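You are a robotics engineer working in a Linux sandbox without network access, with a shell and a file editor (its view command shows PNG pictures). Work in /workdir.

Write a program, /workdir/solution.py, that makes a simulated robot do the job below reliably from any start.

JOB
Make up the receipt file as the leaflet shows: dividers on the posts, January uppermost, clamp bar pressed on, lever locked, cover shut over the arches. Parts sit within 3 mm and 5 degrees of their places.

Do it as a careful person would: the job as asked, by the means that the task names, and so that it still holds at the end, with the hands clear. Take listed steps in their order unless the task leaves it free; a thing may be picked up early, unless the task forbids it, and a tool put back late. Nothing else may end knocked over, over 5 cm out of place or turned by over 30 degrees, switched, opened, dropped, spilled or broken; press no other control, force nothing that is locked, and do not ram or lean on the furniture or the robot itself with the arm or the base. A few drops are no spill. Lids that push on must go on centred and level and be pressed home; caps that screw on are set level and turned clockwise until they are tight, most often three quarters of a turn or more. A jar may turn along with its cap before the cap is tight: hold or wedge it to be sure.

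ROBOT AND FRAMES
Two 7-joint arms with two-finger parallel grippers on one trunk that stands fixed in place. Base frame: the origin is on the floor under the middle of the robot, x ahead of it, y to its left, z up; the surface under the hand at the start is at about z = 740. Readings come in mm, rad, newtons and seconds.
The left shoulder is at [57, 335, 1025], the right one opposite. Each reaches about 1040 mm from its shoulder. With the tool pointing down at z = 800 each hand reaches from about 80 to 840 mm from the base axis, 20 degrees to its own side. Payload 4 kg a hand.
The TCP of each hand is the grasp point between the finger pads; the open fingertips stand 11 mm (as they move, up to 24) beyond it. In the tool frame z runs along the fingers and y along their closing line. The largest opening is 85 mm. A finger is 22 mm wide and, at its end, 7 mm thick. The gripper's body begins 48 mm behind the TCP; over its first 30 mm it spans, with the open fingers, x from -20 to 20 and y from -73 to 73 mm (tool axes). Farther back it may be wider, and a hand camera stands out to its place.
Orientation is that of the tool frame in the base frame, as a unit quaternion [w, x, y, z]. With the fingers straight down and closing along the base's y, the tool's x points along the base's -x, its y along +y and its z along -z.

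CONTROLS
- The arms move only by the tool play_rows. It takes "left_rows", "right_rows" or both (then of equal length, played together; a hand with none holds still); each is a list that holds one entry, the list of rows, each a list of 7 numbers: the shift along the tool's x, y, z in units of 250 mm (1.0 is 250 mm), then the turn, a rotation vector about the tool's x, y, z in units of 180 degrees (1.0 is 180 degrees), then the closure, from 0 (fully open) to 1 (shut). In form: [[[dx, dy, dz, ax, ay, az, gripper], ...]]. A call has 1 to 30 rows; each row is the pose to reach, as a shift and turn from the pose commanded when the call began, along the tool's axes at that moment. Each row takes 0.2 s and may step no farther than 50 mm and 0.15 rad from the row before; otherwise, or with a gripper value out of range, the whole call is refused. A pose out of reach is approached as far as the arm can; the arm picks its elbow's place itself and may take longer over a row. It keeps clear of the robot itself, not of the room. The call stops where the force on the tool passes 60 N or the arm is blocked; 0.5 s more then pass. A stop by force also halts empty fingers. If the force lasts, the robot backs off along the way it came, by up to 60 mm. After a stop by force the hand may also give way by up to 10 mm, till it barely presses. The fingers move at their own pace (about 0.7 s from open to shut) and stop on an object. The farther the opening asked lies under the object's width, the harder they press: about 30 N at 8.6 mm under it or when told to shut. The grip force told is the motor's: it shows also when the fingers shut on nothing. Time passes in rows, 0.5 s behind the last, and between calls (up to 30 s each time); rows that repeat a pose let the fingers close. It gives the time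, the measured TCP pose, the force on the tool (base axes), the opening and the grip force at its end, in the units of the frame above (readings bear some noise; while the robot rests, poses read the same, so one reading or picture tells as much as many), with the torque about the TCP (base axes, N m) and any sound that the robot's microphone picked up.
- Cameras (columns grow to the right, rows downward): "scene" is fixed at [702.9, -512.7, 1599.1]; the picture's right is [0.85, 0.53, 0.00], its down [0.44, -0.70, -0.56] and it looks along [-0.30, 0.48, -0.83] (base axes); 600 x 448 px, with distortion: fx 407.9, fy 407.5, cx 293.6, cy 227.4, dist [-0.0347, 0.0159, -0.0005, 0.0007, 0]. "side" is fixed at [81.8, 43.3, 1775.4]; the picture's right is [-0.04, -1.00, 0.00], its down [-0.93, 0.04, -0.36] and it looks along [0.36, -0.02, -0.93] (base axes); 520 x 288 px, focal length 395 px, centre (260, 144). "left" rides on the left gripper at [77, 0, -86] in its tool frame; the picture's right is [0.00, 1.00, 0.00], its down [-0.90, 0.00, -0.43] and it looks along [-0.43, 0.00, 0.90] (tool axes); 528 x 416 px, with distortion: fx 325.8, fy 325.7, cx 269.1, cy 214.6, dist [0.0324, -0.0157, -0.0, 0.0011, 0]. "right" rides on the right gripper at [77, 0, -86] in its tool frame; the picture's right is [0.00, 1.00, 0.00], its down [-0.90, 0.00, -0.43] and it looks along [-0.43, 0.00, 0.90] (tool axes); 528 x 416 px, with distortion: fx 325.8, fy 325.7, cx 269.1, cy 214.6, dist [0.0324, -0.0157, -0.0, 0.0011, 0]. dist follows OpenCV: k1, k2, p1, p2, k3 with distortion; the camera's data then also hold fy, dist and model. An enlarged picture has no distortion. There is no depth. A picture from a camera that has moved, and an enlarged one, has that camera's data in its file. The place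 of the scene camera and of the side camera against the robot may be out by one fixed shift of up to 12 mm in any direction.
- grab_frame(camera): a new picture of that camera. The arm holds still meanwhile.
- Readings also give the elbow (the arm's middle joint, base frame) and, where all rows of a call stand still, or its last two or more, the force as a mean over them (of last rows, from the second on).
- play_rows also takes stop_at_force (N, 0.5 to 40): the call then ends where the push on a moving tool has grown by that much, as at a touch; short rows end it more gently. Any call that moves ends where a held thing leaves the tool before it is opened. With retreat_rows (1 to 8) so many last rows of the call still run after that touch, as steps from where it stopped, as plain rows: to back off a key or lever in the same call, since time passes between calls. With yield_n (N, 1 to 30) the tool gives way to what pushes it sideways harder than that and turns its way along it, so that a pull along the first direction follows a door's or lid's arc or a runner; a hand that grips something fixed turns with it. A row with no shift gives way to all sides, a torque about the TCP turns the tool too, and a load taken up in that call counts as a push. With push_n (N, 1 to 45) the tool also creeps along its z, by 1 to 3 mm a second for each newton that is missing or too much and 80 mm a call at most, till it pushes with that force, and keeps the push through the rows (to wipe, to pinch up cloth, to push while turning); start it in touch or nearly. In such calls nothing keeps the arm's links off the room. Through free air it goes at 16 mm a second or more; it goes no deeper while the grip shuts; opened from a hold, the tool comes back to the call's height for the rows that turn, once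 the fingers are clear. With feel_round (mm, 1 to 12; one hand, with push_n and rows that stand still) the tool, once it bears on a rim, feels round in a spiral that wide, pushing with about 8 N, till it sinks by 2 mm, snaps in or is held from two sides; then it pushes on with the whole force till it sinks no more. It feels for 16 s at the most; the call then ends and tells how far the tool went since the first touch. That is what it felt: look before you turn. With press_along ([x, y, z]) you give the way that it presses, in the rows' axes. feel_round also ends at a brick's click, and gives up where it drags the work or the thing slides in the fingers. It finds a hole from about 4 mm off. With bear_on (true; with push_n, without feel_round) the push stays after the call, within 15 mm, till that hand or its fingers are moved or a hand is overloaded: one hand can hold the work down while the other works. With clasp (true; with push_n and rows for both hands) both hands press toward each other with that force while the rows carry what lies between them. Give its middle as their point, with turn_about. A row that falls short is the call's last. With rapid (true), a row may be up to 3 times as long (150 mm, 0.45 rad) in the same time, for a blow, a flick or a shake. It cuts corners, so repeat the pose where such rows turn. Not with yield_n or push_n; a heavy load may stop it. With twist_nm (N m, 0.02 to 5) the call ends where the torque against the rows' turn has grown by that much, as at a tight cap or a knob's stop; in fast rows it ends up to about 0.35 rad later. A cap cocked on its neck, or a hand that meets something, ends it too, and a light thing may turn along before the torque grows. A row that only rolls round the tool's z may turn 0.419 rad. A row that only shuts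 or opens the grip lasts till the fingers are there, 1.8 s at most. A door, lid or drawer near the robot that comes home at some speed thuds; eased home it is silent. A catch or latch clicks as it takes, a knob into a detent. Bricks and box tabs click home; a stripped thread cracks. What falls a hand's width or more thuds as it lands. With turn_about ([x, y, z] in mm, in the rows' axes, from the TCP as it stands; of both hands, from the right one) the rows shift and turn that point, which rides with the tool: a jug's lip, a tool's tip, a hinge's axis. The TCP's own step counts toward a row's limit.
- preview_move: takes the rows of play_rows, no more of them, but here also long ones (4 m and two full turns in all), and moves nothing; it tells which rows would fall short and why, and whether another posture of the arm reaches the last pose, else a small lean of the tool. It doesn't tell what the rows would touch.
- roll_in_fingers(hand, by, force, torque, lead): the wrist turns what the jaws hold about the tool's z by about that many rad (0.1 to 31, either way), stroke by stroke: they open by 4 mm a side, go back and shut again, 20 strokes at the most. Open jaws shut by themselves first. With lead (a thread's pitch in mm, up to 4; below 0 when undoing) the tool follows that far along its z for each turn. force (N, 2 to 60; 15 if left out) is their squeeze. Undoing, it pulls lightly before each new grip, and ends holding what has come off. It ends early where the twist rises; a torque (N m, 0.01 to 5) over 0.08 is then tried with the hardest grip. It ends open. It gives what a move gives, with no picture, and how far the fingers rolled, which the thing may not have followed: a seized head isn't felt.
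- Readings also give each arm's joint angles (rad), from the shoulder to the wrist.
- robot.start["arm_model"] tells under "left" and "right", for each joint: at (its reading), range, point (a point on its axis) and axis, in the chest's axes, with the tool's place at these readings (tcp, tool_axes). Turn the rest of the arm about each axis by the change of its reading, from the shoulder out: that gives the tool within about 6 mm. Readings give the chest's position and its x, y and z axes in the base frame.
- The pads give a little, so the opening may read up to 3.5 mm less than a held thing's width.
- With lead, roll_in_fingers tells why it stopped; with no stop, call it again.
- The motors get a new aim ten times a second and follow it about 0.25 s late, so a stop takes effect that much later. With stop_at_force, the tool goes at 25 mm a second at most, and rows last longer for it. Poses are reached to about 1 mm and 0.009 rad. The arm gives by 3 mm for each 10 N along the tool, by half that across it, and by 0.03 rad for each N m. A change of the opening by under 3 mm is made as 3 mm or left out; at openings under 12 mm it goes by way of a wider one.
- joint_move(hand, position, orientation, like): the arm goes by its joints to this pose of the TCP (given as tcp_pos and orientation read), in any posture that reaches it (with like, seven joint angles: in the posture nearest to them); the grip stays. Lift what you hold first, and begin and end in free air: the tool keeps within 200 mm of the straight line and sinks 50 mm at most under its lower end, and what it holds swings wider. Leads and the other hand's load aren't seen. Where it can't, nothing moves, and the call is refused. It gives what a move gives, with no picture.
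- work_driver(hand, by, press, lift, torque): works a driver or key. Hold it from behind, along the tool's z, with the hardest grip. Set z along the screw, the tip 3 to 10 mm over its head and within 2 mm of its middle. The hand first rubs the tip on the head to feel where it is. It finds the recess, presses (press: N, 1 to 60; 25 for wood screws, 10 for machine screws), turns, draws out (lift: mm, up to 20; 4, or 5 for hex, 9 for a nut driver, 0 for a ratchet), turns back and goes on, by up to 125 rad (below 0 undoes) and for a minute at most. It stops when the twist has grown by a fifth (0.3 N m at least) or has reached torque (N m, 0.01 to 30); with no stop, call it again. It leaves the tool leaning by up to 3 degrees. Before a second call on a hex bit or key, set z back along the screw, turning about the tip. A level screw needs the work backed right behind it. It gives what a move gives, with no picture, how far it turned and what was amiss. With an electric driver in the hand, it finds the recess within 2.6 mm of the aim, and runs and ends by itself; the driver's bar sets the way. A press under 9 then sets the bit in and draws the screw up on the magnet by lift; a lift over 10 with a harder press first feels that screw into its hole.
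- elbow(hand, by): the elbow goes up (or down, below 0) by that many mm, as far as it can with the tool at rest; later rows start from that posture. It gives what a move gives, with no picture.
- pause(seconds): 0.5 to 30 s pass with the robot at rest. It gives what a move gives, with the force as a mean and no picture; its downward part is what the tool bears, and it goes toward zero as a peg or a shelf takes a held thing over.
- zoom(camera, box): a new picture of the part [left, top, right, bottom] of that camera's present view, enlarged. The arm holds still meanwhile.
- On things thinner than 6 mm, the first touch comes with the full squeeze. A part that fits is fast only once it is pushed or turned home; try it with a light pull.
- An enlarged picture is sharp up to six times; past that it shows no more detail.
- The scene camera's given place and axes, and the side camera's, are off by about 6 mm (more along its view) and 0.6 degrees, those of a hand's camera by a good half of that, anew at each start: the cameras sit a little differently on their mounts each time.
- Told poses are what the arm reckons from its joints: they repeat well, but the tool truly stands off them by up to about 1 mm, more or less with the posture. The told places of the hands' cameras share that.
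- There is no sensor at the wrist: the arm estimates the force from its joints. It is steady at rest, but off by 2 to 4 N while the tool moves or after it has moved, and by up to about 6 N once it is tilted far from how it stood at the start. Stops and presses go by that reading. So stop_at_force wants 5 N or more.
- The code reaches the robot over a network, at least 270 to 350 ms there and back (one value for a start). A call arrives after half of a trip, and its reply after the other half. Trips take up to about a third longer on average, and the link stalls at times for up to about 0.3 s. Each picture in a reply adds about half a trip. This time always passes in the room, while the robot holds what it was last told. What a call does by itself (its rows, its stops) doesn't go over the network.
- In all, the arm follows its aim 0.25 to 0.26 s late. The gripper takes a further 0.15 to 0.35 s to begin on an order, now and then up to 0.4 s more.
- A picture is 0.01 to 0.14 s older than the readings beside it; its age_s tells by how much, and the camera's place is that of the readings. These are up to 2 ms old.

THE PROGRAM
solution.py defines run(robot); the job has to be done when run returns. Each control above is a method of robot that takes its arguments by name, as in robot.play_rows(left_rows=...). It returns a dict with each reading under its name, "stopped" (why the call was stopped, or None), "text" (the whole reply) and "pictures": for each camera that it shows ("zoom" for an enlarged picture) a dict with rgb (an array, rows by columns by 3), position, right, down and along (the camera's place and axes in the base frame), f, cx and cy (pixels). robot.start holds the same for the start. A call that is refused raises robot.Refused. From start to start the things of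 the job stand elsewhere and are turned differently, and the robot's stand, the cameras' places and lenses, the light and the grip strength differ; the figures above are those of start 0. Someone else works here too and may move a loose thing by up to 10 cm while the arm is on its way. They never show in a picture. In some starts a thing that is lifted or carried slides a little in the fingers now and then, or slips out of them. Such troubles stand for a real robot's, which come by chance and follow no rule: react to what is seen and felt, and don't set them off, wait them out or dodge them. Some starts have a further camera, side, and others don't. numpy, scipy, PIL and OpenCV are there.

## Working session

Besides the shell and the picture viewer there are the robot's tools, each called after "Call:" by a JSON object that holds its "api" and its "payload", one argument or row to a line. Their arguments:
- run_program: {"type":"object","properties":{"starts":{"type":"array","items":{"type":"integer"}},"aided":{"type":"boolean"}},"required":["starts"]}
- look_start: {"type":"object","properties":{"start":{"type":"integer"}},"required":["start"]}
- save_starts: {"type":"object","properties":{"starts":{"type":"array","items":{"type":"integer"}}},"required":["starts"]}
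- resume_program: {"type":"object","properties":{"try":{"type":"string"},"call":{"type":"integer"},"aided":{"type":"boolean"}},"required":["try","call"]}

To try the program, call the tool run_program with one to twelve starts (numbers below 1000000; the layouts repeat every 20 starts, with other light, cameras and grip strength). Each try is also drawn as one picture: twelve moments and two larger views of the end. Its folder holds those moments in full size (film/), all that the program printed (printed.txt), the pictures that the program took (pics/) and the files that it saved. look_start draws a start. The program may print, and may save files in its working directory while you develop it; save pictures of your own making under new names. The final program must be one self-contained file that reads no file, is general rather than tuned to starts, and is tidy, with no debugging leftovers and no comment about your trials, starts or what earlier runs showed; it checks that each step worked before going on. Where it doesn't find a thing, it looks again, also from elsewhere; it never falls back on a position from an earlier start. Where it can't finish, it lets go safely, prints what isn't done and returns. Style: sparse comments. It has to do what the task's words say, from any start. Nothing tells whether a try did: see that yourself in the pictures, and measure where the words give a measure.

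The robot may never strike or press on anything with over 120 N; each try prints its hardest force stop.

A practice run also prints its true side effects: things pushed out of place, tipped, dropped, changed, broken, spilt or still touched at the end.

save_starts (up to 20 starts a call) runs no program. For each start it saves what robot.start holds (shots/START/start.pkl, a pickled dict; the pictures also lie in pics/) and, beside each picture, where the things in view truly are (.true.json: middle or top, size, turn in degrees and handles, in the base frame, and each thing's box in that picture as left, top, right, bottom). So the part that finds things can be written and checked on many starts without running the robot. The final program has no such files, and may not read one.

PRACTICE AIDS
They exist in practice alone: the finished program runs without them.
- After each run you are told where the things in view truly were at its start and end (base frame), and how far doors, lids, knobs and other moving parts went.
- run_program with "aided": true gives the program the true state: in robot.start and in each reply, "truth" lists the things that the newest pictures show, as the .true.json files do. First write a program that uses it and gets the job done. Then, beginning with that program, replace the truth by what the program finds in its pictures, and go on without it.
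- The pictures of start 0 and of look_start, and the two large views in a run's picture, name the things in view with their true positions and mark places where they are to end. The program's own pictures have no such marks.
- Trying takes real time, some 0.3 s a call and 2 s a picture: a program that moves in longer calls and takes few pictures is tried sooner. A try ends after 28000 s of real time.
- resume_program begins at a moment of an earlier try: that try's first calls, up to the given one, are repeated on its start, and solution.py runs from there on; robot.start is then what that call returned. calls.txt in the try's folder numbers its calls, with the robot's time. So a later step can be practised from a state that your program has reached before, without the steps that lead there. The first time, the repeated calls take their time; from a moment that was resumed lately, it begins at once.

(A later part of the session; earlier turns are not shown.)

View /workdir/tmp/m.png

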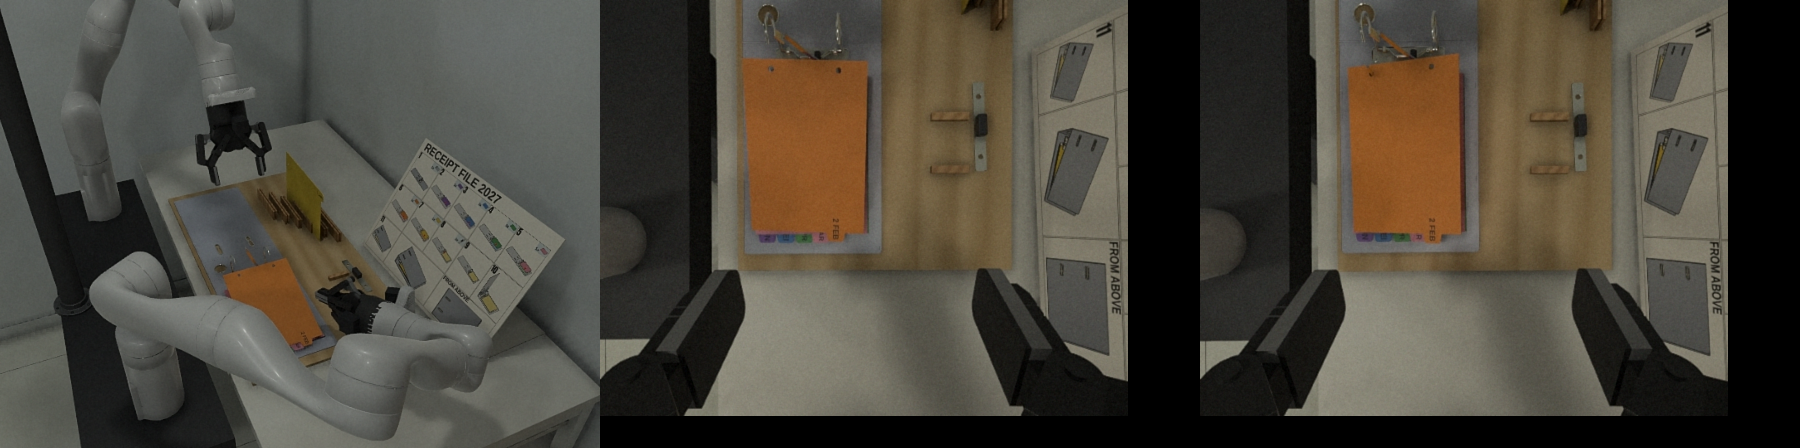

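```bash
cd /workdir && ls && cat build.sh && wc -l src/*.py && cat src/a_base.py
```

```text
an1.py
an2.py
an3.py
build.sh
cal1.py
cal2.py
cal3.py
d1.py
d10.py
d11.py
d2.py
d3.py
d4.py
d5.py
d6.py
d7.py
d8.py
d9.py
dev.py
dl.sh
drop.py
dv.py
e1.py
e2.py
e3.py
e4.py
e5.py
kin.py
lg.sh
lib.py
mk.sh
mont.py
off.py
ortho.py
pics
r1.py
r2.py
r3.py
r4.py
r5.py
runs
shots
solution.py
src
st.py
start0
swiv.py
t1.py
t10.py
t11.py
t12.py
t13.py
t14.py
t15.py
t16.py
t2.py
t3.py
t4.py
t5.py
t6.py
t7.py
t8.py
t9.py
tmp
#!/bin/bash
cat src/*.py ${1:+dev.py} "$@" > solution.py
  343 src/a_base.py
  369 src/b_see.py
  550 src/c_job.py
 1262 total
"""Make up the receipt file: dividers on the posts, clamp bar, lever, cover.

Lengths are in mm. The file's frame has its origin between the posts on the inside of the back board,
x across the file (away from the robot), y toward the front board and z up.
"""
from functools import partial

import cv2
import numpy as np
from scipy.ndimage import gaussian_filter1d
from scipy.optimize import least_squares, minimize
from scipy.spatial.transform import Rotation

X, Y, Z = np.eye(3)
CAMERA_AT, CAMERA_TILT = np.array([77.0, 0.0, -86.0]), 25.5
FULL_OPENING, FINGERTIP, OPEN_FINGERTIP = 85.0, 23.5, 11.0
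PAD_FLANK, FINGER_CORNER = np.array([11.0, 46.5, -9.5]), np.array([11.0, 0.0, FINGERTIP])
CAMERA_CORNER = np.array([98.0, 25.0, -100.0])

FILE_Z = 750.0
FILE_HALF, FILE_ENDS, HINGES = 92.4, (-226.2, 408.2), (56.0, 127.0)
BOARD = (-102.0, 268.0, -248.0, 432.0)
LEAFLET_FOOT, LEAFLET_SLOPE = 280.0, 0.72
FINGER_HOLE = np.array([-57.8, 90.7, 0.0])
POST_X, POST_TOP, PLATE, RACK_TOP = 40.0, 48.6, 2.0, 146.0
SHEET_HALF, SHEET_MARGIN, SHEET_LENGTH, SHEET_THICKNESS, TAB = 74.0, 11.0, 210.0, 1.2, 12.0
BAR_PLATE, BAR_BLOCK = np.array([59.0, 7.5, 3.0]), np.array([14.0, 6.0, 16.0])

# June first, so that January lies uppermost; hues in degrees
DIVIDERS = {"purple": 268, "blue": 214, "green": 122, "pink": 338, "orange": 23, "yellow": 48}

LEFT_POSTURE = (-0.33, 0.7, -1.2, 1.8, 0.6, 0.9, 0.4)
RIGHT_POSTURE = (-0.15, 1.0, -1.1, 1.6, 0.5, 0.7, 0.8)


class Failed(Exception):
    pass


class Lost(Failed):
    pass


# ---------------------------------------------------------------- geometry

def unit(v):
    v = np.asarray(v, float)
    return v / np.linalg.norm(v, axis=-1, keepdims=True)


def turn(axis, degrees):
    return Rotation.from_rotvec(unit(axis) * np.radians(degrees)).as_matrix()


def rotvec(R):
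    return Rotation.from_matrix(R).as_rotvec()


class Pose:
    def __init__(self, p=(0, 0, 0), R=np.eye(3)):
        self.p, self.R = np.array(p, float), np.array(R, float)

    def __matmul__(self, other):
        if isinstance(other, Pose):
            return Pose(self @ other.p, self.R @ other.R)
        return np.asarray(other, float) @ self.R.T + self.p

    def __add__(self, shift):
        return Pose(self.p + shift, self.R)

    def inv(self):
        return Pose(-self.R.T @ self.p, self.R.T)

    def ahead(self, distance):
        return self + distance * self.R[:, 2]

    def yaw(self):
        return np.degrees(np.arctan2(self.R[1, 0], self.R[0, 0]))


def tool_axes(along, camera_side):
    z = unit(along)
    x = unit(camera_side - z * (z @ camera_side))
    return np.column_stack([x, np.cross(z, x), z])


def view_pose(eye, along, camera_side):
    """The tool pose that puts the hand's camera at eye, looking along the given direction."""
    R = tool_axes(along, np.asarray(camera_side, float)) @ turn(Y, CAMERA_TILT)
    return Pose(eye - R @ CAMERA_AT, R)


OVER_POSTS = view_pose([-20, -10, 400], -Z, -Y)
OVER_RACK = view_pose([186, 150, 380], [0, 0.35, -1], Y)
OVER_BOARD = view_pose([70, -170, 440], -Z, Y), view_pose([190, -40, 440], -Z, Y)
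LEFT_ASIDE = view_pose([20, 380, 420], -Z, -Y)
CORNER_GRIP = Pose([80, -191, -0.5], turn(Z, 20) @ tool_axes(Y, X))
SHEET_IN_RACK = Pose([-0.5, -SHEET_MARGIN, -SHEET_HALF], turn(Y, -90))
DIVIDER_GRIP = SHEET_IN_RACK @ CORNER_GRIP
BAR_GRIP = Pose([0, 0, 9.3], tool_axes(turn(X, 35) @ -Z, -Y)).ahead(-FINGERTIP)


# ---------------------------------------------------------------- arms

class Kinematics:
    def __init__(self, start, side):
        model = start["arm_model"][side]
        chest = Pose(start["chest position"], np.transpose(start["chest axes"]))
        self.zero, self.limits = np.array(model["at"]), np.array(model["range"])
        self.points, self.axes = chest @ model["point"], unit(model["axis"]) @ chest.R.T
        self.tool = chest @ Pose(model["tcp"], Rotation.from_matrix(np.transpose(model["tool_axes"])).as_matrix())

    def forward(self, q):
        link, points, axes = Pose(), [], []
        turns = Rotation.from_rotvec(self.axes * (q - self.zero)[:, None]).as_matrix()
        for point, axis, R in zip(self.points, self.axes, turns):
            points.append(link @ point)
            axes.append(link.R @ axis)
            link = link @ Pose(point - R @ point, R)
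        return link @ self.tool, np.array(points), np.array(axes)

    def solve(self, goal, seed):
        """Joint angles for a pose, near the seed and away from the joints' ends."""
        seed = np.array(seed, float)
        low, high = self.limits.T
        q = seed.copy()
        for step in range(45):
            tool, points, axes = self.forward(q)
            error = np.r_[(goal.p - tool.p) / 300, rotvec(goal.R @ tool.R.T)]
            J = np.r_[np.cross(axes, tool.p - points).T / 300, axes.T]
            inverse = J.T @ np.linalg.inv(J @ J.T + 1e-3 * np.eye(6))
            change = inverse @ error
            if step < 30:
                wish = 0.3 * (np.exp((low - q) / 0.3) - np.exp((q - high) / 0.3)) + 0.05 * (seed - q)
                change += (np.eye(7) - inverse @ J) @ wish
            q = np.clip(q + change / max(1, np.abs(change).max() / 0.4), low + 0.03, high - 0.03)
        return q


class Hand:
    """One arm with its gripper and camera; `aim` is the commanded pose and `pose` the measured one."""

    def __init__(self, robot, side):
        self.robot, self.side = robot, side
        self.kinematics = Kinematics(robot.start, side)
        self.mount_error, self.white = np.zeros(6), np.ones(3, np.float32)
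        self.read(robot.start)
        self.aim, self.opening = self.pose, FULL_OPENING

    def read(self, reply):
        w, x, y, z = reply[self.side + "_orientation"]
        self.pose = Pose(reply[self.side + "_tcp_pos"], Rotation.from_quat([x, y, z, w]).as_matrix())
        self.force = np.array(reply[self.side + "_force"])
        self.width = reply[self.side + "_width"]
        self.joints = np.array(reply[self.side + "_joint angles"])
        self.reply = reply

    def play(self, poses, **options):
        """Runs through the poses, one a row; tells whether the call was stopped."""
        for first in range(0, len(poses), 30):
            part = poses[first:first + 30]
            steps = [self.aim.inv() @ pose for pose in part]
            closure = 1 - self.opening / FULL_OPENING
            rows = [[*map(float, s.p / 250), *map(float, rotvec(s.R) / np.pi), closure] for s in steps]
            self.read(self.robot.play_rows(**{self.side + "_rows": [rows]}, **options))
            self.aim = part[-1]
            off = self.aim.inv() @ self.pose
            fell_short = np.linalg.norm(off.p) > 4 + 0.5 * np.linalg.norm(self.force) or np.linalg.norm(rotvec(off.R)) > 0.06
            if self.reply["stopped"] or fell_short:
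                self.aim = self.pose
                return True
        return False

    def move(self, *goals, step=40.0, step_turn=0.13, **options):
        poses, last = [], self.aim
        for goal in goals:
            swing = rotvec(last.R.T @ goal.R)
            n = int(max(np.linalg.norm(goal.p - last.p) / step, np.linalg.norm(swing) / step_turn)) + 1
            poses += [Pose(last.p + (goal.p - last.p) * k, last.R @ Rotation.from_rotvec(swing * k).as_matrix())
                      for k in np.arange(1, n + 1) / n]
            last = goal
        return self.play(poses + [last], **options)

    def travel(self, *goals, **options):
        """A move through free air. A half turn goes with the camera forward, which keeps the wrist within its range."""
        way = [self.aim]
        for goal in goals:
            if np.linalg.norm(rotvec(way[-1].R.T @ goal.R)) > 2.2:
                way.append(Pose((way[-1].p + goal.p) / 2, tool_axes(way[-1].R[:, 2] + goal.R[:, 2], X)))
            way.append(goal)
        if self.move(*way[1:], **options):
            raise Failed(f"the {self.side} arm did not get through ({self.reply['stopped'] or 'out of reach'})")

    def press(self, force, *way, **options):
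        self.move(self.aim, self.aim, *way, step=6, push_n=force, press_along=(-Z @ self.aim.R).tolist(), **options)

    def lift_off(self):
        """Ends a press, which leaves the commanded pose deeper than the tool."""
        self.move(self.aim + 40 * Z, step=20)
        self.aim = self.pose

    def settle(self, goal, points=((0, 0, 0),), within=0.8, tries=4):
        """Corrects the pose until the given points of the tool's frame are measured at their goal."""
        for _ in range(tries):
            if np.linalg.norm(self.pose @ points - goal @ points, axis=1).max() < within:
                break
            self.aim = self.pose
            self.move(goal, step=15)

    def jump(self, goal, posture):
        x, y, z, w = Rotation.from_matrix(goal.R).as_quat().tolist()
        like = self.kinematics.solve(goal, posture).tolist()
        self.read(self.robot.joint_move(hand=self.side, position=goal.p.tolist(), orientation=[w, x, y, z], like=like))
        self.aim = self.pose if self.reply["stopped"] else goal

    def reaches(self, goal):
        tool = self.kinematics.forward(self.kinematics.solve(goal, self.joints))[0]
        return np.linalg.norm(tool.p - goal.p) < 3 and np.linalg.norm(rotvec(tool.R.T @ goal.R)) < 0.02

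    def grip(self, opening):
        self.opening = float(opening)
        self.play([self.aim] * 3)

    def look(self):
        return View(self.robot.grab_frame(camera=self.side)["pictures"][self.side], self)

    def zoom(self, view, point, times):
        """An enlarged picture around a point; the hand stands as it did for the given view."""
        size = np.array(view.rgb.shape[1::-1])
        half = size / times / 2
        middle = np.clip(view.project(point), half, size - half)
        box = np.r_[middle - half, middle + half].round().astype(int).tolist()
        return View(self.robot.zoom(camera=self.side, box=box)["pictures"]["zoom"], self)

    def close_up(self, point, times):
        return self.zoom(self.look(), point, times)


# ---------------------------------------------------------------- pictures

class View:
    """A picture from a hand's camera, with the camera's place corrected by the hand's mount error."""

    def __init__(self, picture, hand):
        self.rgb, self.hand = np.asarray(picture["rgb"], np.float32), hand
        self.told = Pose(picture["position"], np.column_stack([picture[k] for k in ("right", "down", "along")]))
        self.focal = np.array([picture["f"], picture.get("fy", picture["f"])])
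        self.centre = np.array([picture["cx"], picture["cy"]])
        self.distortion = np.array(picture.get("dist", np.zeros(5)), float)

    @property
    def tool(self):
        return self.told @ Pose(CAMERA_AT, turn(Y, -CAMERA_TILT) @ turn(Z, 90)).inv()

    @property
    def camera(self):
        error = self.hand.mount_error
        return self.told @ Pose(error[:3], Rotation.from_rotvec(np.radians(error[3:])).as_matrix())

    def project(self, points):
        local = self.camera.inv() @ points
        depth = np.maximum(local[..., 2], 1e-3)
        x, y = np.clip(local[..., 0] / depth, -1.2, 1.2), np.clip(local[..., 1] / depth, -1.2, 1.2)
        k1, k2, p1, p2, k3 = self.distortion
        r2 = x * x + y * y
        radial = 1 + r2 * (k1 + r2 * (k2 + r2 * k3))
        u = x * radial + 2 * p1 * x * y + p2 * (r2 + 2 * x * x)
        v = y * radial + 2 * p2 * x * y + p1 * (r2 + 2 * y * y)
        return np.stack([u, v], -1) * self.focal + self.centre

    def sample(self, points):
        """Colours seen at the points; NaN outside the picture."""
        at = (self.project(points) - 0.5).astype(np.float32).reshape(len(points), -1, 2)
        colours = cv2.remap(self.rgb, at[..., 0], at[..., 1], cv2.INTER_LINEAR, borderValue=(np.nan,) * 3)
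        return colours.reshape(np.shape(points)) / self.hand.white

    def sight(self, points):
        """Directions toward the points in the camera's own axes, which no later correction changes."""
        return unit(self.camera.inv() @ points)

    def behind_fingers(self, points):
        x, y, z = np.moveaxis(self.sight(points), -1, 0)
        return (y > 0.16 * z) & (np.abs(x) > 0.32 * z)

    def hit(self, sights, plane):
        """Where lines of sight meet the plane z = 0 of a frame, in that frame."""
        camera = plane.inv() @ self.camera
        rays = sights @ camera.R.T
        return camera.p - rays * (camera.p[2] / rays[..., 2:])

    def pixel(self, point):
        return np.linalg.norm(point - self.camera.p) / self.focal[0]


def chroma(colours):
    return colours / (colours.sum(-1, keepdims=True) + 10)


def warmth(colours):
    c = chroma(colours)
    return c[..., 0] - c[..., 2]


def grid(frame, xs, ys):
    return frame @ np.stack(np.broadcast_arrays(xs[None, :], ys[:, None], 0.0), -1)


def profiles(view, frame, points, normal, reach):
    """Colours along the normal through each point of a frame's plane, in steps of half a pixel."""
    step = view.pixel(frame @ points.mean(0)) / 2
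    t = np.arange(-reach - 9 * step, reach + 9 * step, step)
    sideways = np.linspace(-1.5, 1.5, 5)[:, None] * np.cross(Z, normal)
    return t, view.sample(frame @ (points[:, None, None] + t[:, None, None] * normal + sideways)).mean(2)


def peaks(t, strength, choice=None):
    """Index and refined place of the highest value in each row, away from the row's ends."""
    strength = np.nan_to_num(strength)
    rows = np.arange(len(strength))
    k = np.nan_to_num(strength if choice is None else choice)[:, 8:-8].argmax(1) + 8
    before, at, after = (strength[rows, k + d] for d in (-1, 0, 1))
    shift = np.clip(0.5 * (before - after) / np.minimum(before - 2 * at + after, -1e-9), -1.5, 1.5)
    return rows, k, t[k] + shift * (t[1] - t[0])


class Edge:
    """Points seen on a straight edge that lies at a known offset along a normal in some frame."""

    def __init__(self, view, frame, points, normal, found, good):
        self.view, self.normal, self.offset = view, normal, points[0] @ normal
        self.sights = view.sight(frame @ (points + found[:, None] * normal))[good]

    def misses(self, frame):
        return self.view.hit(self.sights, frame) @ self.normal - self.offset


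def line(a, b, spacing):
    a, b = np.array([*a, 0.0]), np.array([*b, 0.0])
    return np.linspace(a, b, int(np.linalg.norm(b - a) / spacing) + 1)


def moved(frame, change):
    return Pose(frame.p + change[:3], turn(Z, change[3]) @ frame.R)
```

```bash
cd /workdir && cat src/b_see.py
```

```text
def spot_file(views):
    """Rough place of the file: the best match of its outline on the wooden board in a plan view."""
    cell = 4.0
    xs, ys = np.arange(120, 880, cell), np.arange(-640, 640, cell)
    seen = np.array([warmth(view.sample(grid(Pose([0, 0, FILE_Z]), xs, ys))) for view in views])
    wood = np.nan_to_num(np.clip((seen - 0.09) / 0.06, -1, 1)).sum(0) / np.maximum(np.isfinite(seen).sum(0), 1)
    best = (-np.inf, None)
    us, vs = np.arange(-170, 340, cell), np.arange(-300, 490, cell)
    for yaw in np.arange(-10, 10.1, 2):
        x, y, _ = np.moveaxis(grid(Pose(R=turn(Z, -yaw)), us, vs), -1, 0)

        def within(x0, x1, y0, y1, margin=0):
            return (x > x0 - margin) & (x < x1 + margin) & (y > y0 - margin) & (y < y1 + margin)

        pattern = 2.0 * within(*BOARD) - within(*BOARD, margin=25)
        pattern[within(-FILE_HALF, FILE_HALF, *FILE_ENDS)] = -1
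        pattern[within(110, 400, -20, 500)] = 0
        score = cv2.matchTemplate(wood.astype(np.float32), pattern.astype(np.float32), cv2.TM_CCORR) / np.abs(pattern).sum()
        row, column = np.unravel_index(score.argmax(), score.shape)
        if score[row, column] > best[0]:
            best = score[row, column], Pose([xs[column] - us[0], ys[row] - vs[0], FILE_Z], turn(Z, yaw))
    return best[1] if best[0] > 0.3 else None


def file_edges(view, frame, reach):
    """The cover's outline against the wood, where the view has the cover's side of it."""
    (y0, y1), half = FILE_ENDS, FILE_HALF
    edges = []
    for points, normal in ((line((-half, y0 + 8), (-half, y1 - 8), 5), -X), (line((half, y0 + 8), (half, y1 - 8), 5), X),
                           (line((8 - half, y0), (half - 8, y0), 4), -Y), (line((8 - half, y1), (half - 8, y1), 4), Y)):
        points = points[np.isfinite(view.sample(frame @ points)[:, 0])]
        if len(points) < 6 or (frame.inv() @ view.camera.p - points[0]) @ normal > 0:
            continue
        t, colours = profiles(view, frame, points, normal, reach)
        warm = warmth(colours)
        rows, k, found = peaks(t, gaussian_filter1d(warm, 2, axis=1, order=1))
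        inner, outer = warm[rows, k - 7], warm[rows, k + 7]
        good = (outer - inner > 0.12) & (outer - inner < 0.42) & (np.abs(inner + 0.05) < 0.13) & (colours[rows, k - 7].sum(1) > 90)
        if good.sum() >= 6:
            edges.append(Edge(view, frame, points, normal, found, good))
    return edges


class FingerHole:
    """The hole in the spine, through which the wood shows."""

    def __init__(self, view, frame):
        steps = np.arange(-24, 24.1, 0.5)
        points = grid(frame + frame.R @ FINGER_HOLE, steps, steps)
        warm = np.nan_to_num(warmth(view.sample(points)))
        wood = np.clip((warm - np.median(warm) - 0.08) / 0.1, 0, 1)
        self.found = 250 < wood.sum() / 4 < 620
        self.view, self.sight = view, view.sight(np.tensordot(wood, points) / max(wood.sum(), 1))

    def misses(self, frame):
        return np.full(10, (self.view.hit(self.sight, frame) - FINGER_HOLE)[1])


def fit_frame(frame, edges, spread):
    """Shifts and turns a frame onto edges; spread is how far it may be out in x, y, z and yaw."""
    def misses(change):
        return np.concatenate([edge.misses(moved(frame, change)) for edge in edges] + [change / spread])

    return moved(frame, least_squares(misses, np.zeros(4), loss="cauchy", f_scale=0.4).x)


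class Pad:
    """The grey flank of an open finger's pad, which the hand's camera always has in sight."""

    def __init__(self, view, side):
        self.view = view
        self.frame = view.tool @ Pose(PAD_FLANK * [1, side, 1], np.column_stack([side * Y, Z, side * X]))
        cell = 0.25
        xs, ys = np.arange(-18, 18.1, cell), np.arange(-36, 36.1, cell)
        colours = np.nan_to_num(view.sample(grid(self.frame, xs, ys)))
        light = cv2.GaussianBlur(np.log(colours.sum(-1) + 20), (0, 0), 1.5)
        along, across = np.clip(np.gradient(light), -0.08, 0.08).astype(np.float32)
        sides, tip = np.zeros((2, 151, 23), np.float32)
        sides[:, 0], sides[:110, -1], tip[-1] = 1, -1, 1
        score = cv2.matchTemplate(across, sides, cv2.TM_CCORR) + cv2.matchTemplate(np.abs(along), 3 * tip, cv2.TM_CCORR)
        row, column = np.unravel_index(score.argmax(), score.shape)
        self.sight = view.sight(self.frame @ [xs[column + 11], ys[row + 75], 0])
        self.colour = colours[row + 15:row + 125, column + 5:column + 18].mean((0, 1))

    def misses(self):
        return self.view.hit(self.sight, self.frame)[:2]


def balance_white(view):
    grey = sum(Pad(view, side).colour for side in (-1, 1))
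    view.hand.white = view.hand.white * grey / grey.mean()


def calibrate(frame, views, hands):
    """Fits the file's place together with the mount errors of the hands' cameras."""
    spread = np.tile([4, 4, 4, 0.35, 0.35, 0.35], len(hands))
    pads = [Pad(view, side) for view in views for side in (-1, 1)]

    def place(values):
        for hand, error in zip(hands, values[3:].reshape(-1, 6)):
            hand.mount_error = error
        return moved(frame, np.insert(values[:3], 2, 0))

    def misses(values):
        trial = place(values)
        return np.concatenate([edge.misses(trial) * 3 / len(edge.sights) ** 0.5 for edge in edges]
                              + [pad.misses() for pad in pads] + [values[3:] / spread])

    for reach in (9.0, 4.0, 2.0):
        edges = [edge for view in views for edge in file_edges(view, frame, reach)]
        if len(edges) < 6:
            return None
        guess = np.r_[np.zeros(3), np.ravel([hand.mount_error for hand in hands])]
        frame = place(least_squares(misses, guess, loss="soft_l1", f_scale=0.5, x_scale="jac").x)
    return frame if np.median(np.abs(np.concatenate([edge.misses(frame) for edge in edges]))) < 0.6 else None


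def follow_file(view, frame):
    """The file's place after a small shift, or None where it is not there."""
    for reach in (8.0, 2.5):
        edges, hole = file_edges(view, frame, reach), FingerHole(view, frame)
        if not hole.found or sum(abs(edge.normal[0]) * len(edge.sights) for edge in edges) < 30:
            return None
        frame = fit_frame(frame, edges + [hole], np.array([50, 50, 0.01, 20]))
    return frame if np.median(np.abs(np.concatenate([edge.misses(frame) for edge in edges]))) < 0.6 else None


def hue_match(colours, name, least):
    """True where a colour has the hue of the named divider and at least the given saturation."""
    h, s, v = np.moveaxis(cv2.cvtColor(np.nan_to_num(colours).reshape(1, -1, 3).astype(np.float32) / 255, cv2.COLOR_RGB2HSV)[0], -1, 0)
    off = np.abs((h[:, None] - np.array(list(DIVIDERS.values())) + 180) % 360 - 180)
    match = (off.argmin(1) == list(DIVIDERS).index(name)) & (off.min(1) < 28) & (s > least) & (v > 0.1)
    return match.reshape(colours.shape[:-1])


def sheet_colour(view, frame, name):
    inside = view.sample(grid(frame, np.linspace(-50, 50, 20), np.linspace(-45, -15, 8)))
    own = hue_match(inside, name, 0.25)
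    return np.median(chroma(inside[own]), axis=0) if own.mean() > 0.5 else None


def spot_sheet(view, frame, name):
    """Rough pose of a held divider that may have slid in its own plane."""
    colour = sheet_colour(view, frame @ Pose(-80 * Y), name)
    if colour is None:
        return None
    best = (-np.inf, None)
    xs, ys = np.arange(-140.0, 141), np.arange(-160.0, 71)
    x, y = np.meshgrid(xs[50:-50], ys[90:-40])
    inward = np.minimum(SHEET_HALF - np.abs(x), SHEET_MARGIN - y)
    pattern = (np.sign(inward) * (np.abs(inward) < 12)).astype(np.float32)
    for yaw in np.arange(-15, 15.1, 1.5):
        turned = frame @ Pose(R=turn(Z, yaw))
        unlike = np.nan_to_num(np.linalg.norm(chroma(view.sample(grid(turned, xs, ys))) - colour, axis=-1), nan=0.06)
        score = cv2.matchTemplate(np.clip((0.06 - unlike) / 0.02, -1, 1).astype(np.float32), pattern, cv2.TM_CCORR)
        row, column = np.unravel_index(score.argmax(), score.shape)
        if score[row, column] > best[0]:
            best = score[row, column], turned @ Pose([column - 50, row - 90, 0])
    return best[1]


def fit_sheet(view, frame, name):
    """The pose of a divider (origin between its holes, on its face) from its punched end."""
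    colour = sheet_colour(view, frame, name)
    if colour is None:
        return None
    half, margin = SHEET_HALF, SHEET_MARGIN
    for reach in (6.0, 2.0):
        edges = []
        for points, normal in ((line((4 - half, margin), (half - 4, margin), 2.5), Y),
                               (line((-half, -50), (-half, margin - 4), 2.5), -X), (line((half, -50), (half, margin - 4), 2.5), X)):
            t, colours = profiles(view, frame, points, normal, reach)
            unlike = np.linalg.norm(chroma(colours) - colour, axis=-1)
            rise = gaussian_filter1d(unlike, 2, axis=1, order=1)
            rows, k, found = peaks(t, rise, rise * (np.roll(unlike, 6, axis=1) < 0.05))
            good = (unlike[rows, k - 7] < 0.05) & (unlike[rows, k + 7] - unlike[rows, k - 7] > 0.05)
            if good.sum() < 6:
                return None
            edges.append(Edge(view, frame, points, normal, found, good))
        frame = fit_frame(frame, edges, np.array([50, 50, 10, 20]))
    return frame if all(np.median(np.abs(edge.misses(frame))) < 0.5 for edge in edges) else None


def find_divider(view, rack, name):
    """A divider that stands in the rack: a frame at the punched end of its top edge, y along that edge."""
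    top = rack + RACK_TOP * Z
    cell, spacing = 0.4, 2.0
    xs, ys = np.arange(90, 280, cell), np.arange(-20, 500, spacing)
    colours = view.sample(grid(top, xs, ys))
    seen = np.isfinite(colours[..., 0])
    colours = gaussian_filter1d(np.nan_to_num(colours), 0.8, axis=0)
    tint = np.cos(np.radians(DIVIDERS[name] - np.array([0, 120, 240])))
    ridge = -gaussian_filter1d(colours @ tint, 0.9 / cell, axis=1, order=2, truncate=6) / np.median(colours[seen])
    ridge = np.maximum(ridge, 0) * hue_match(colours, name, 0.06)
    evidence = ((ridge / (ridge + 0.008) - 0.22) * seen).astype(np.float32)
    pattern = np.r_[np.full(int(170 / spacing), 1.0), np.full(int(24 / spacing), -2.0)].astype(np.float32)[:, None]
    best = (-np.inf,)
    for slope in np.arange(-0.06, 0.061, 0.003):
        shear = np.array([[1, slope * spacing / cell, 0], [0, 1, 0]])
        straight = cv2.warpAffine(evidence, shear, evidence.shape[::-1], flags=cv2.WARP_INVERSE_MAP | cv2.INTER_LINEAR)
        score = cv2.matchTemplate(straight, pattern, cv2.TM_CCORR)
        row, column = np.unravel_index(score.argmax(), score.shape)
        if score[row, column] > best[0]:
            end = row + int(170 / spacing) - 0.5
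            best = score[row, column], xs[column] + slope * end * spacing, ys[0] + end * spacing, slope
    score, x, y, slope = best
    find_divider.score = score
    return top @ Pose([x, y, 0], turn(Z, -np.degrees(slope))) if score > 12 else None


def fit_plate(view, bar):
    """The pose of the clamp bar (origin under its middle) from its ends, seen from above against the yellow divider."""
    length, width, thickness = BAR_PLATE
    frame = bar @ Pose(thickness * Z)
    for reach in (7.0, 1.5):
        edges = []
        for end in (-1, 1):
            for points, normal in ((line((end * length, -5), (end * length, 5), 1), end * X),
                                   (line((end * 46, width), (end * 56, width), 1), Y), (line((end * 46, -width), (end * 56, -width), 1), -Y)):
                t, colours = profiles(view, frame, points, normal, reach)
                yellow = colours @ [0.5, 0.5, -1]
                rows, k, found = peaks(t, gaussian_filter1d(yellow, 2, axis=1, order=1))
                inner, outer = yellow[rows, k - 7], yellow[rows, k + 7]
                good = (outer - inner > 12) & (inner < 0.75 * outer)
                if good.sum() >= 4:
                    edges.append(Edge(view, frame, points, normal, found, good))
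        if len(edges) < 4:
            return None
        frame = fit_frame(frame, edges, np.array([50, 50, 1, 20]))
    fit_plate.m = [float(np.median(edge.misses(frame)).round(2)) for edge in edges]
    if len(edges) < 5 or any(abs(np.median(edge.misses(frame))) > 1 for edge in edges):
        return None
    return frame @ Pose(-thickness * Z)


def bar_evidence(view, frame, xs, ys):
    """How much each cell of a plan looks like the clamp bar's black block, and how much like its metal plate."""
    points = grid(frame, xs, ys)
    colours = view.sample(points)
    seen = np.isfinite(colours[..., 0]) & ~view.behind_fingers(points)
    colours = np.clip(np.nan_to_num(colours), 0, 255)
    ground = cv2.medianBlur(colours.astype(np.uint8), 2 * int(24 / (xs[1] - xs[0])) + 1).astype(np.float32)
    light = colours.sum(-1) / (ground.sum(-1) + 10)
    plain = np.clip((0.14 - warmth(colours)) / 0.07, 0, 1) * seen
    dark = np.clip((0.72 - light) / 0.2, 0, 1)
    unlike = np.linalg.norm(chroma(colours) - chroma(ground), axis=-1) / 0.05 + np.maximum(light - 1.05, 0) / 0.3
    return (plain * dark).astype(np.float32), (plain * (1 - dark) * np.minimum(unlike, 1)).astype(np.float32)


def spot_bar(view, frame):
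    """Likely places of the clamp bar, the best first: a black block with plate beyond both its ends."""
    cell, frame = 1.5, frame + 12 * Z
    xs, ys = np.arange(-120, 400, cell), np.arange(-400, 400, cell)
    block, plate = bar_evidence(view, frame, xs, ys)
    steps, yaws, scores = np.arange(-42, 43) * cell, np.arange(0, 180, 7.5), []
    for yaw in yaws:
        u, v, _ = np.abs(np.moveaxis(grid(Pose(R=turn(Z, -yaw)), steps, steps), -1, 0))
        inside, around = (u < 13) & (v < 6), (u < 22) & (v < 16) & ((u > 17) | (v > 11))
        ends = (u > 18) & (u < 56) & (v < 9)
        scores.append(cv2.filter2D(block, -1, inside / inside.sum() - 1.5 * around / around.sum())
                      + 0.6 * cv2.filter2D(plate, -1, ends / ends.sum()))
    x, y = np.meshgrid(xs, ys)
    eyelets = (np.abs(np.abs(x) - POST_X) < 14) & (np.abs(y - 165) < 35)
    mechanism = (np.abs(x) < 65) & (y > 8) & (y < 75)
    score = (np.max(scores, 0) - 0.5 * (eyelets | (x < -FILE_HALF) | (x > BOARD[1] + 10))) * ~mechanism
    places = []
    while len(places) < 3 and score.max() > 0.45:
        at = np.unravel_index(score.argmax(), score.shape)
        places.append(frame @ Pose([x[at], y[at], -9], turn(Z, yaws[np.argmax([s[at] for s in scores])])))
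        places[-1].score = score[at]
        score[np.hypot(x - x[at], y - y[at]) < 40] = 0
    return places


def outline(eye, corners, steps):
    """The patch of a level plan, with these steps along both sides, that a convex body hides from the eye."""
    flat = (eye + (corners - eye) * eye[2] / (eye - corners)[:, 2:])[:, :2]
    hull = cv2.convexHull(((flat - steps[0]) / (steps[1] - steps[0]) * 16).astype(np.int32))
    return cv2.fillConvexPoly(np.zeros((len(steps),) * 2, np.uint8), hull, 255, cv2.LINE_AA, 4).astype(np.float32) / 255


def free_pose(values):
    x, y, z, yaw, pitch, roll = values
    return Pose([x, y, z], turn(Z, yaw) @ turn(Y, pitch) @ turn(X, roll))


def descend(mismatch, start, size, calls):
    simplex = np.vstack([start, start + size * np.diag([1, 1, 1.5, 1, 1.5, 3])])
    return minimize(lambda values: mismatch(free_pose(values)), start, method="Nelder-Mead",
                    options={"initial_simplex": simplex, "maxfev": calls})


def fit_bar(views, bar):
    """The clamp bar's full pose (origin under the middle of its plate) from its outline in several views."""
    cell, steps = 0.6, np.arange(-78, 78, 0.6)
    frame = Pose(bar @ [0, 0, 8])
    plans = [(view.camera.p - frame.p, *bar_evidence(view, frame, steps, steps)) for view in views]
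    signs = np.array(np.meshgrid([-1, 1], [-1, 1], [0, 1])).reshape(3, -1).T
    plate = signs * BAR_PLATE
    block = np.where(signs == 0, BAR_PLATE[2], signs * BAR_BLOCK)

    def mismatch(middle):
        pose, total = middle.ahead(-9.5), 0
        corners = pose @ plate
        # only the plate's uppermost face shows grey: the others mirror what the bar lies on
        axis = 1 + np.abs(pose.R[2, 1:]).argmax()
        face = corners[(signs[:, axis] > 0) == (pose.R[2, axis] > 0)]
        for eye, dark, metal in plans:
            black = outline(eye, pose @ block, steps)
            if (eye - pose.p) @ pose.R[:, 2] < 0:
                black *= 1 - outline(eye, corners, steps)
            total += np.vdot(black, 0.5 - dark) + 0.5 * np.vdot(outline(eye, face, steps) * (1 - black), 0.4 - metal)
        return total * cell ** 2 / len(plans)

    tries = [descend(mismatch, np.array([0, 0, 0, bar.yaw(), 0, roll]), 4, 220) for roll in (-90, -35, 0, 35, 90)]
    best = descend(mismatch, min(tries, key=lambda result: result.fun).x, 2, 300)
    fit_bar.score = round(best.fun), [round(t.fun) for t in tries]
    return frame @ free_pose(best.x).ahead(-9.5) if best.fun < -70 else None


def tab_place(name):
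    return (list(DIVIDERS).index(name) - 2.5) * SHEET_HALF / 3


def colour_plan(view, points, name):
    """1 where a point shows the named divider's colour, -1 where it shows another and 0 where it is not seen."""
    colours = view.sample(points)
    own = hue_match(colours, name, 0.55 if name in ("orange", "yellow") else 0.22)
    return ((2 * own - 1) * (np.isfinite(colours[..., 0]) & ~view.behind_fingers(points))).astype(np.float32)


def find_fallen(views, frame, name):
    """The pose of a divider that lies or leans on the board, from its outline; the tab tells which way round it is."""
    cell, steps = 1.2, np.arange(-350, 350, 1.2)
    plane = Pose(frame @ [90, -60, 8], frame.R)
    plans = [(plane.inv() @ view.camera.p, colour_plan(view, grid(plane, steps, steps), name)) for view in views]
    own = cv2.morphologyEx((sum(plan for _, plan in plans) > 0).astype(np.uint8), cv2.MORPH_OPEN, np.ones((7, 7)))
    patch = max(cv2.findContours(own, cv2.RETR_EXTERNAL, cv2.CHAIN_APPROX_SIMPLE)[0], key=cv2.contourArea, default=None)
    if patch is None or cv2.contourArea(patch) * cell ** 2 < 0.3 * SHEET_HALF * SHEET_LENGTH:
        return None
    (x, y), (width, length), angle = cv2.minAreaRect(patch)
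    yaw = angle + 90 * (width > length)
    signs = np.array([[-1, -1, 0], [-1, 1, 0], [1, 1, 0], [1, -1, 0]])
    body = signs * [SHEET_HALF, SHEET_LENGTH / 2, 0]
    tab = signs * [10, TAB / 2, 0] + [tab_place(name), -(SHEET_LENGTH + TAB) / 2, 0]

    def mismatch(pose, corners=body):
        return -sum(np.vdot(outline(eye, pose @ corners, steps), plan) for eye, plan in plans)

    tries = [descend(mismatch, np.array([steps[0] + x * cell, steps[0] + y * cell, abs(lean), yaw, lean, 0]), 4, 200)
             for lean in (-55, -28, 0, 28, 55)]
    best = descend(mismatch, min(tries, key=lambda result: result.fun).x, 2, 300)
    ways = [free_pose(best.x) @ Pose(R=np.diag([a, b, a * b])) for a in (-1, 1) for b in (-1, 1)]
    pose = min(ways, key=lambda way: mismatch(way, tab))
    seen = sum(np.vdot(outline(eye, pose @ body, steps), np.abs(plan)) for eye, plan in plans)
    find_fallen.m = round(-best.fun / seen, 3), np.round([mismatch(way, tab) for way in ways]), (pose @ body)[:, 2].round()
    if -best.fun < 0.8 * seen or abs(pose.R[2, 2]) < 0.25 or not -35 < (pose @ body)[:, 2].min() < 25:
        return None
    return plane @ pose @ Pose((SHEET_LENGTH / 2 - SHEET_MARGIN) * Y)


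def cover_is_shut(view, frame):
    """A cover that has not caught stands high, and from above the posts it hides the wood beyond the file's end."""
    beyond = warmth(view.sample(grid(frame, np.linspace(-70, 70, 15), FILE_ENDS[0] - np.linspace(8, 16, 5))))
    dividers = warmth(view.sample(grid(frame, np.linspace(-70, 70, 15), np.linspace(-190, -30, 15))))
    cover_is_shut.m = np.mean(beyond > 0.12), np.mean(dividers < 0.12)
    return np.mean(beyond > 0.12) > 0.8 and np.mean(dividers < 0.12) > 0.95
```

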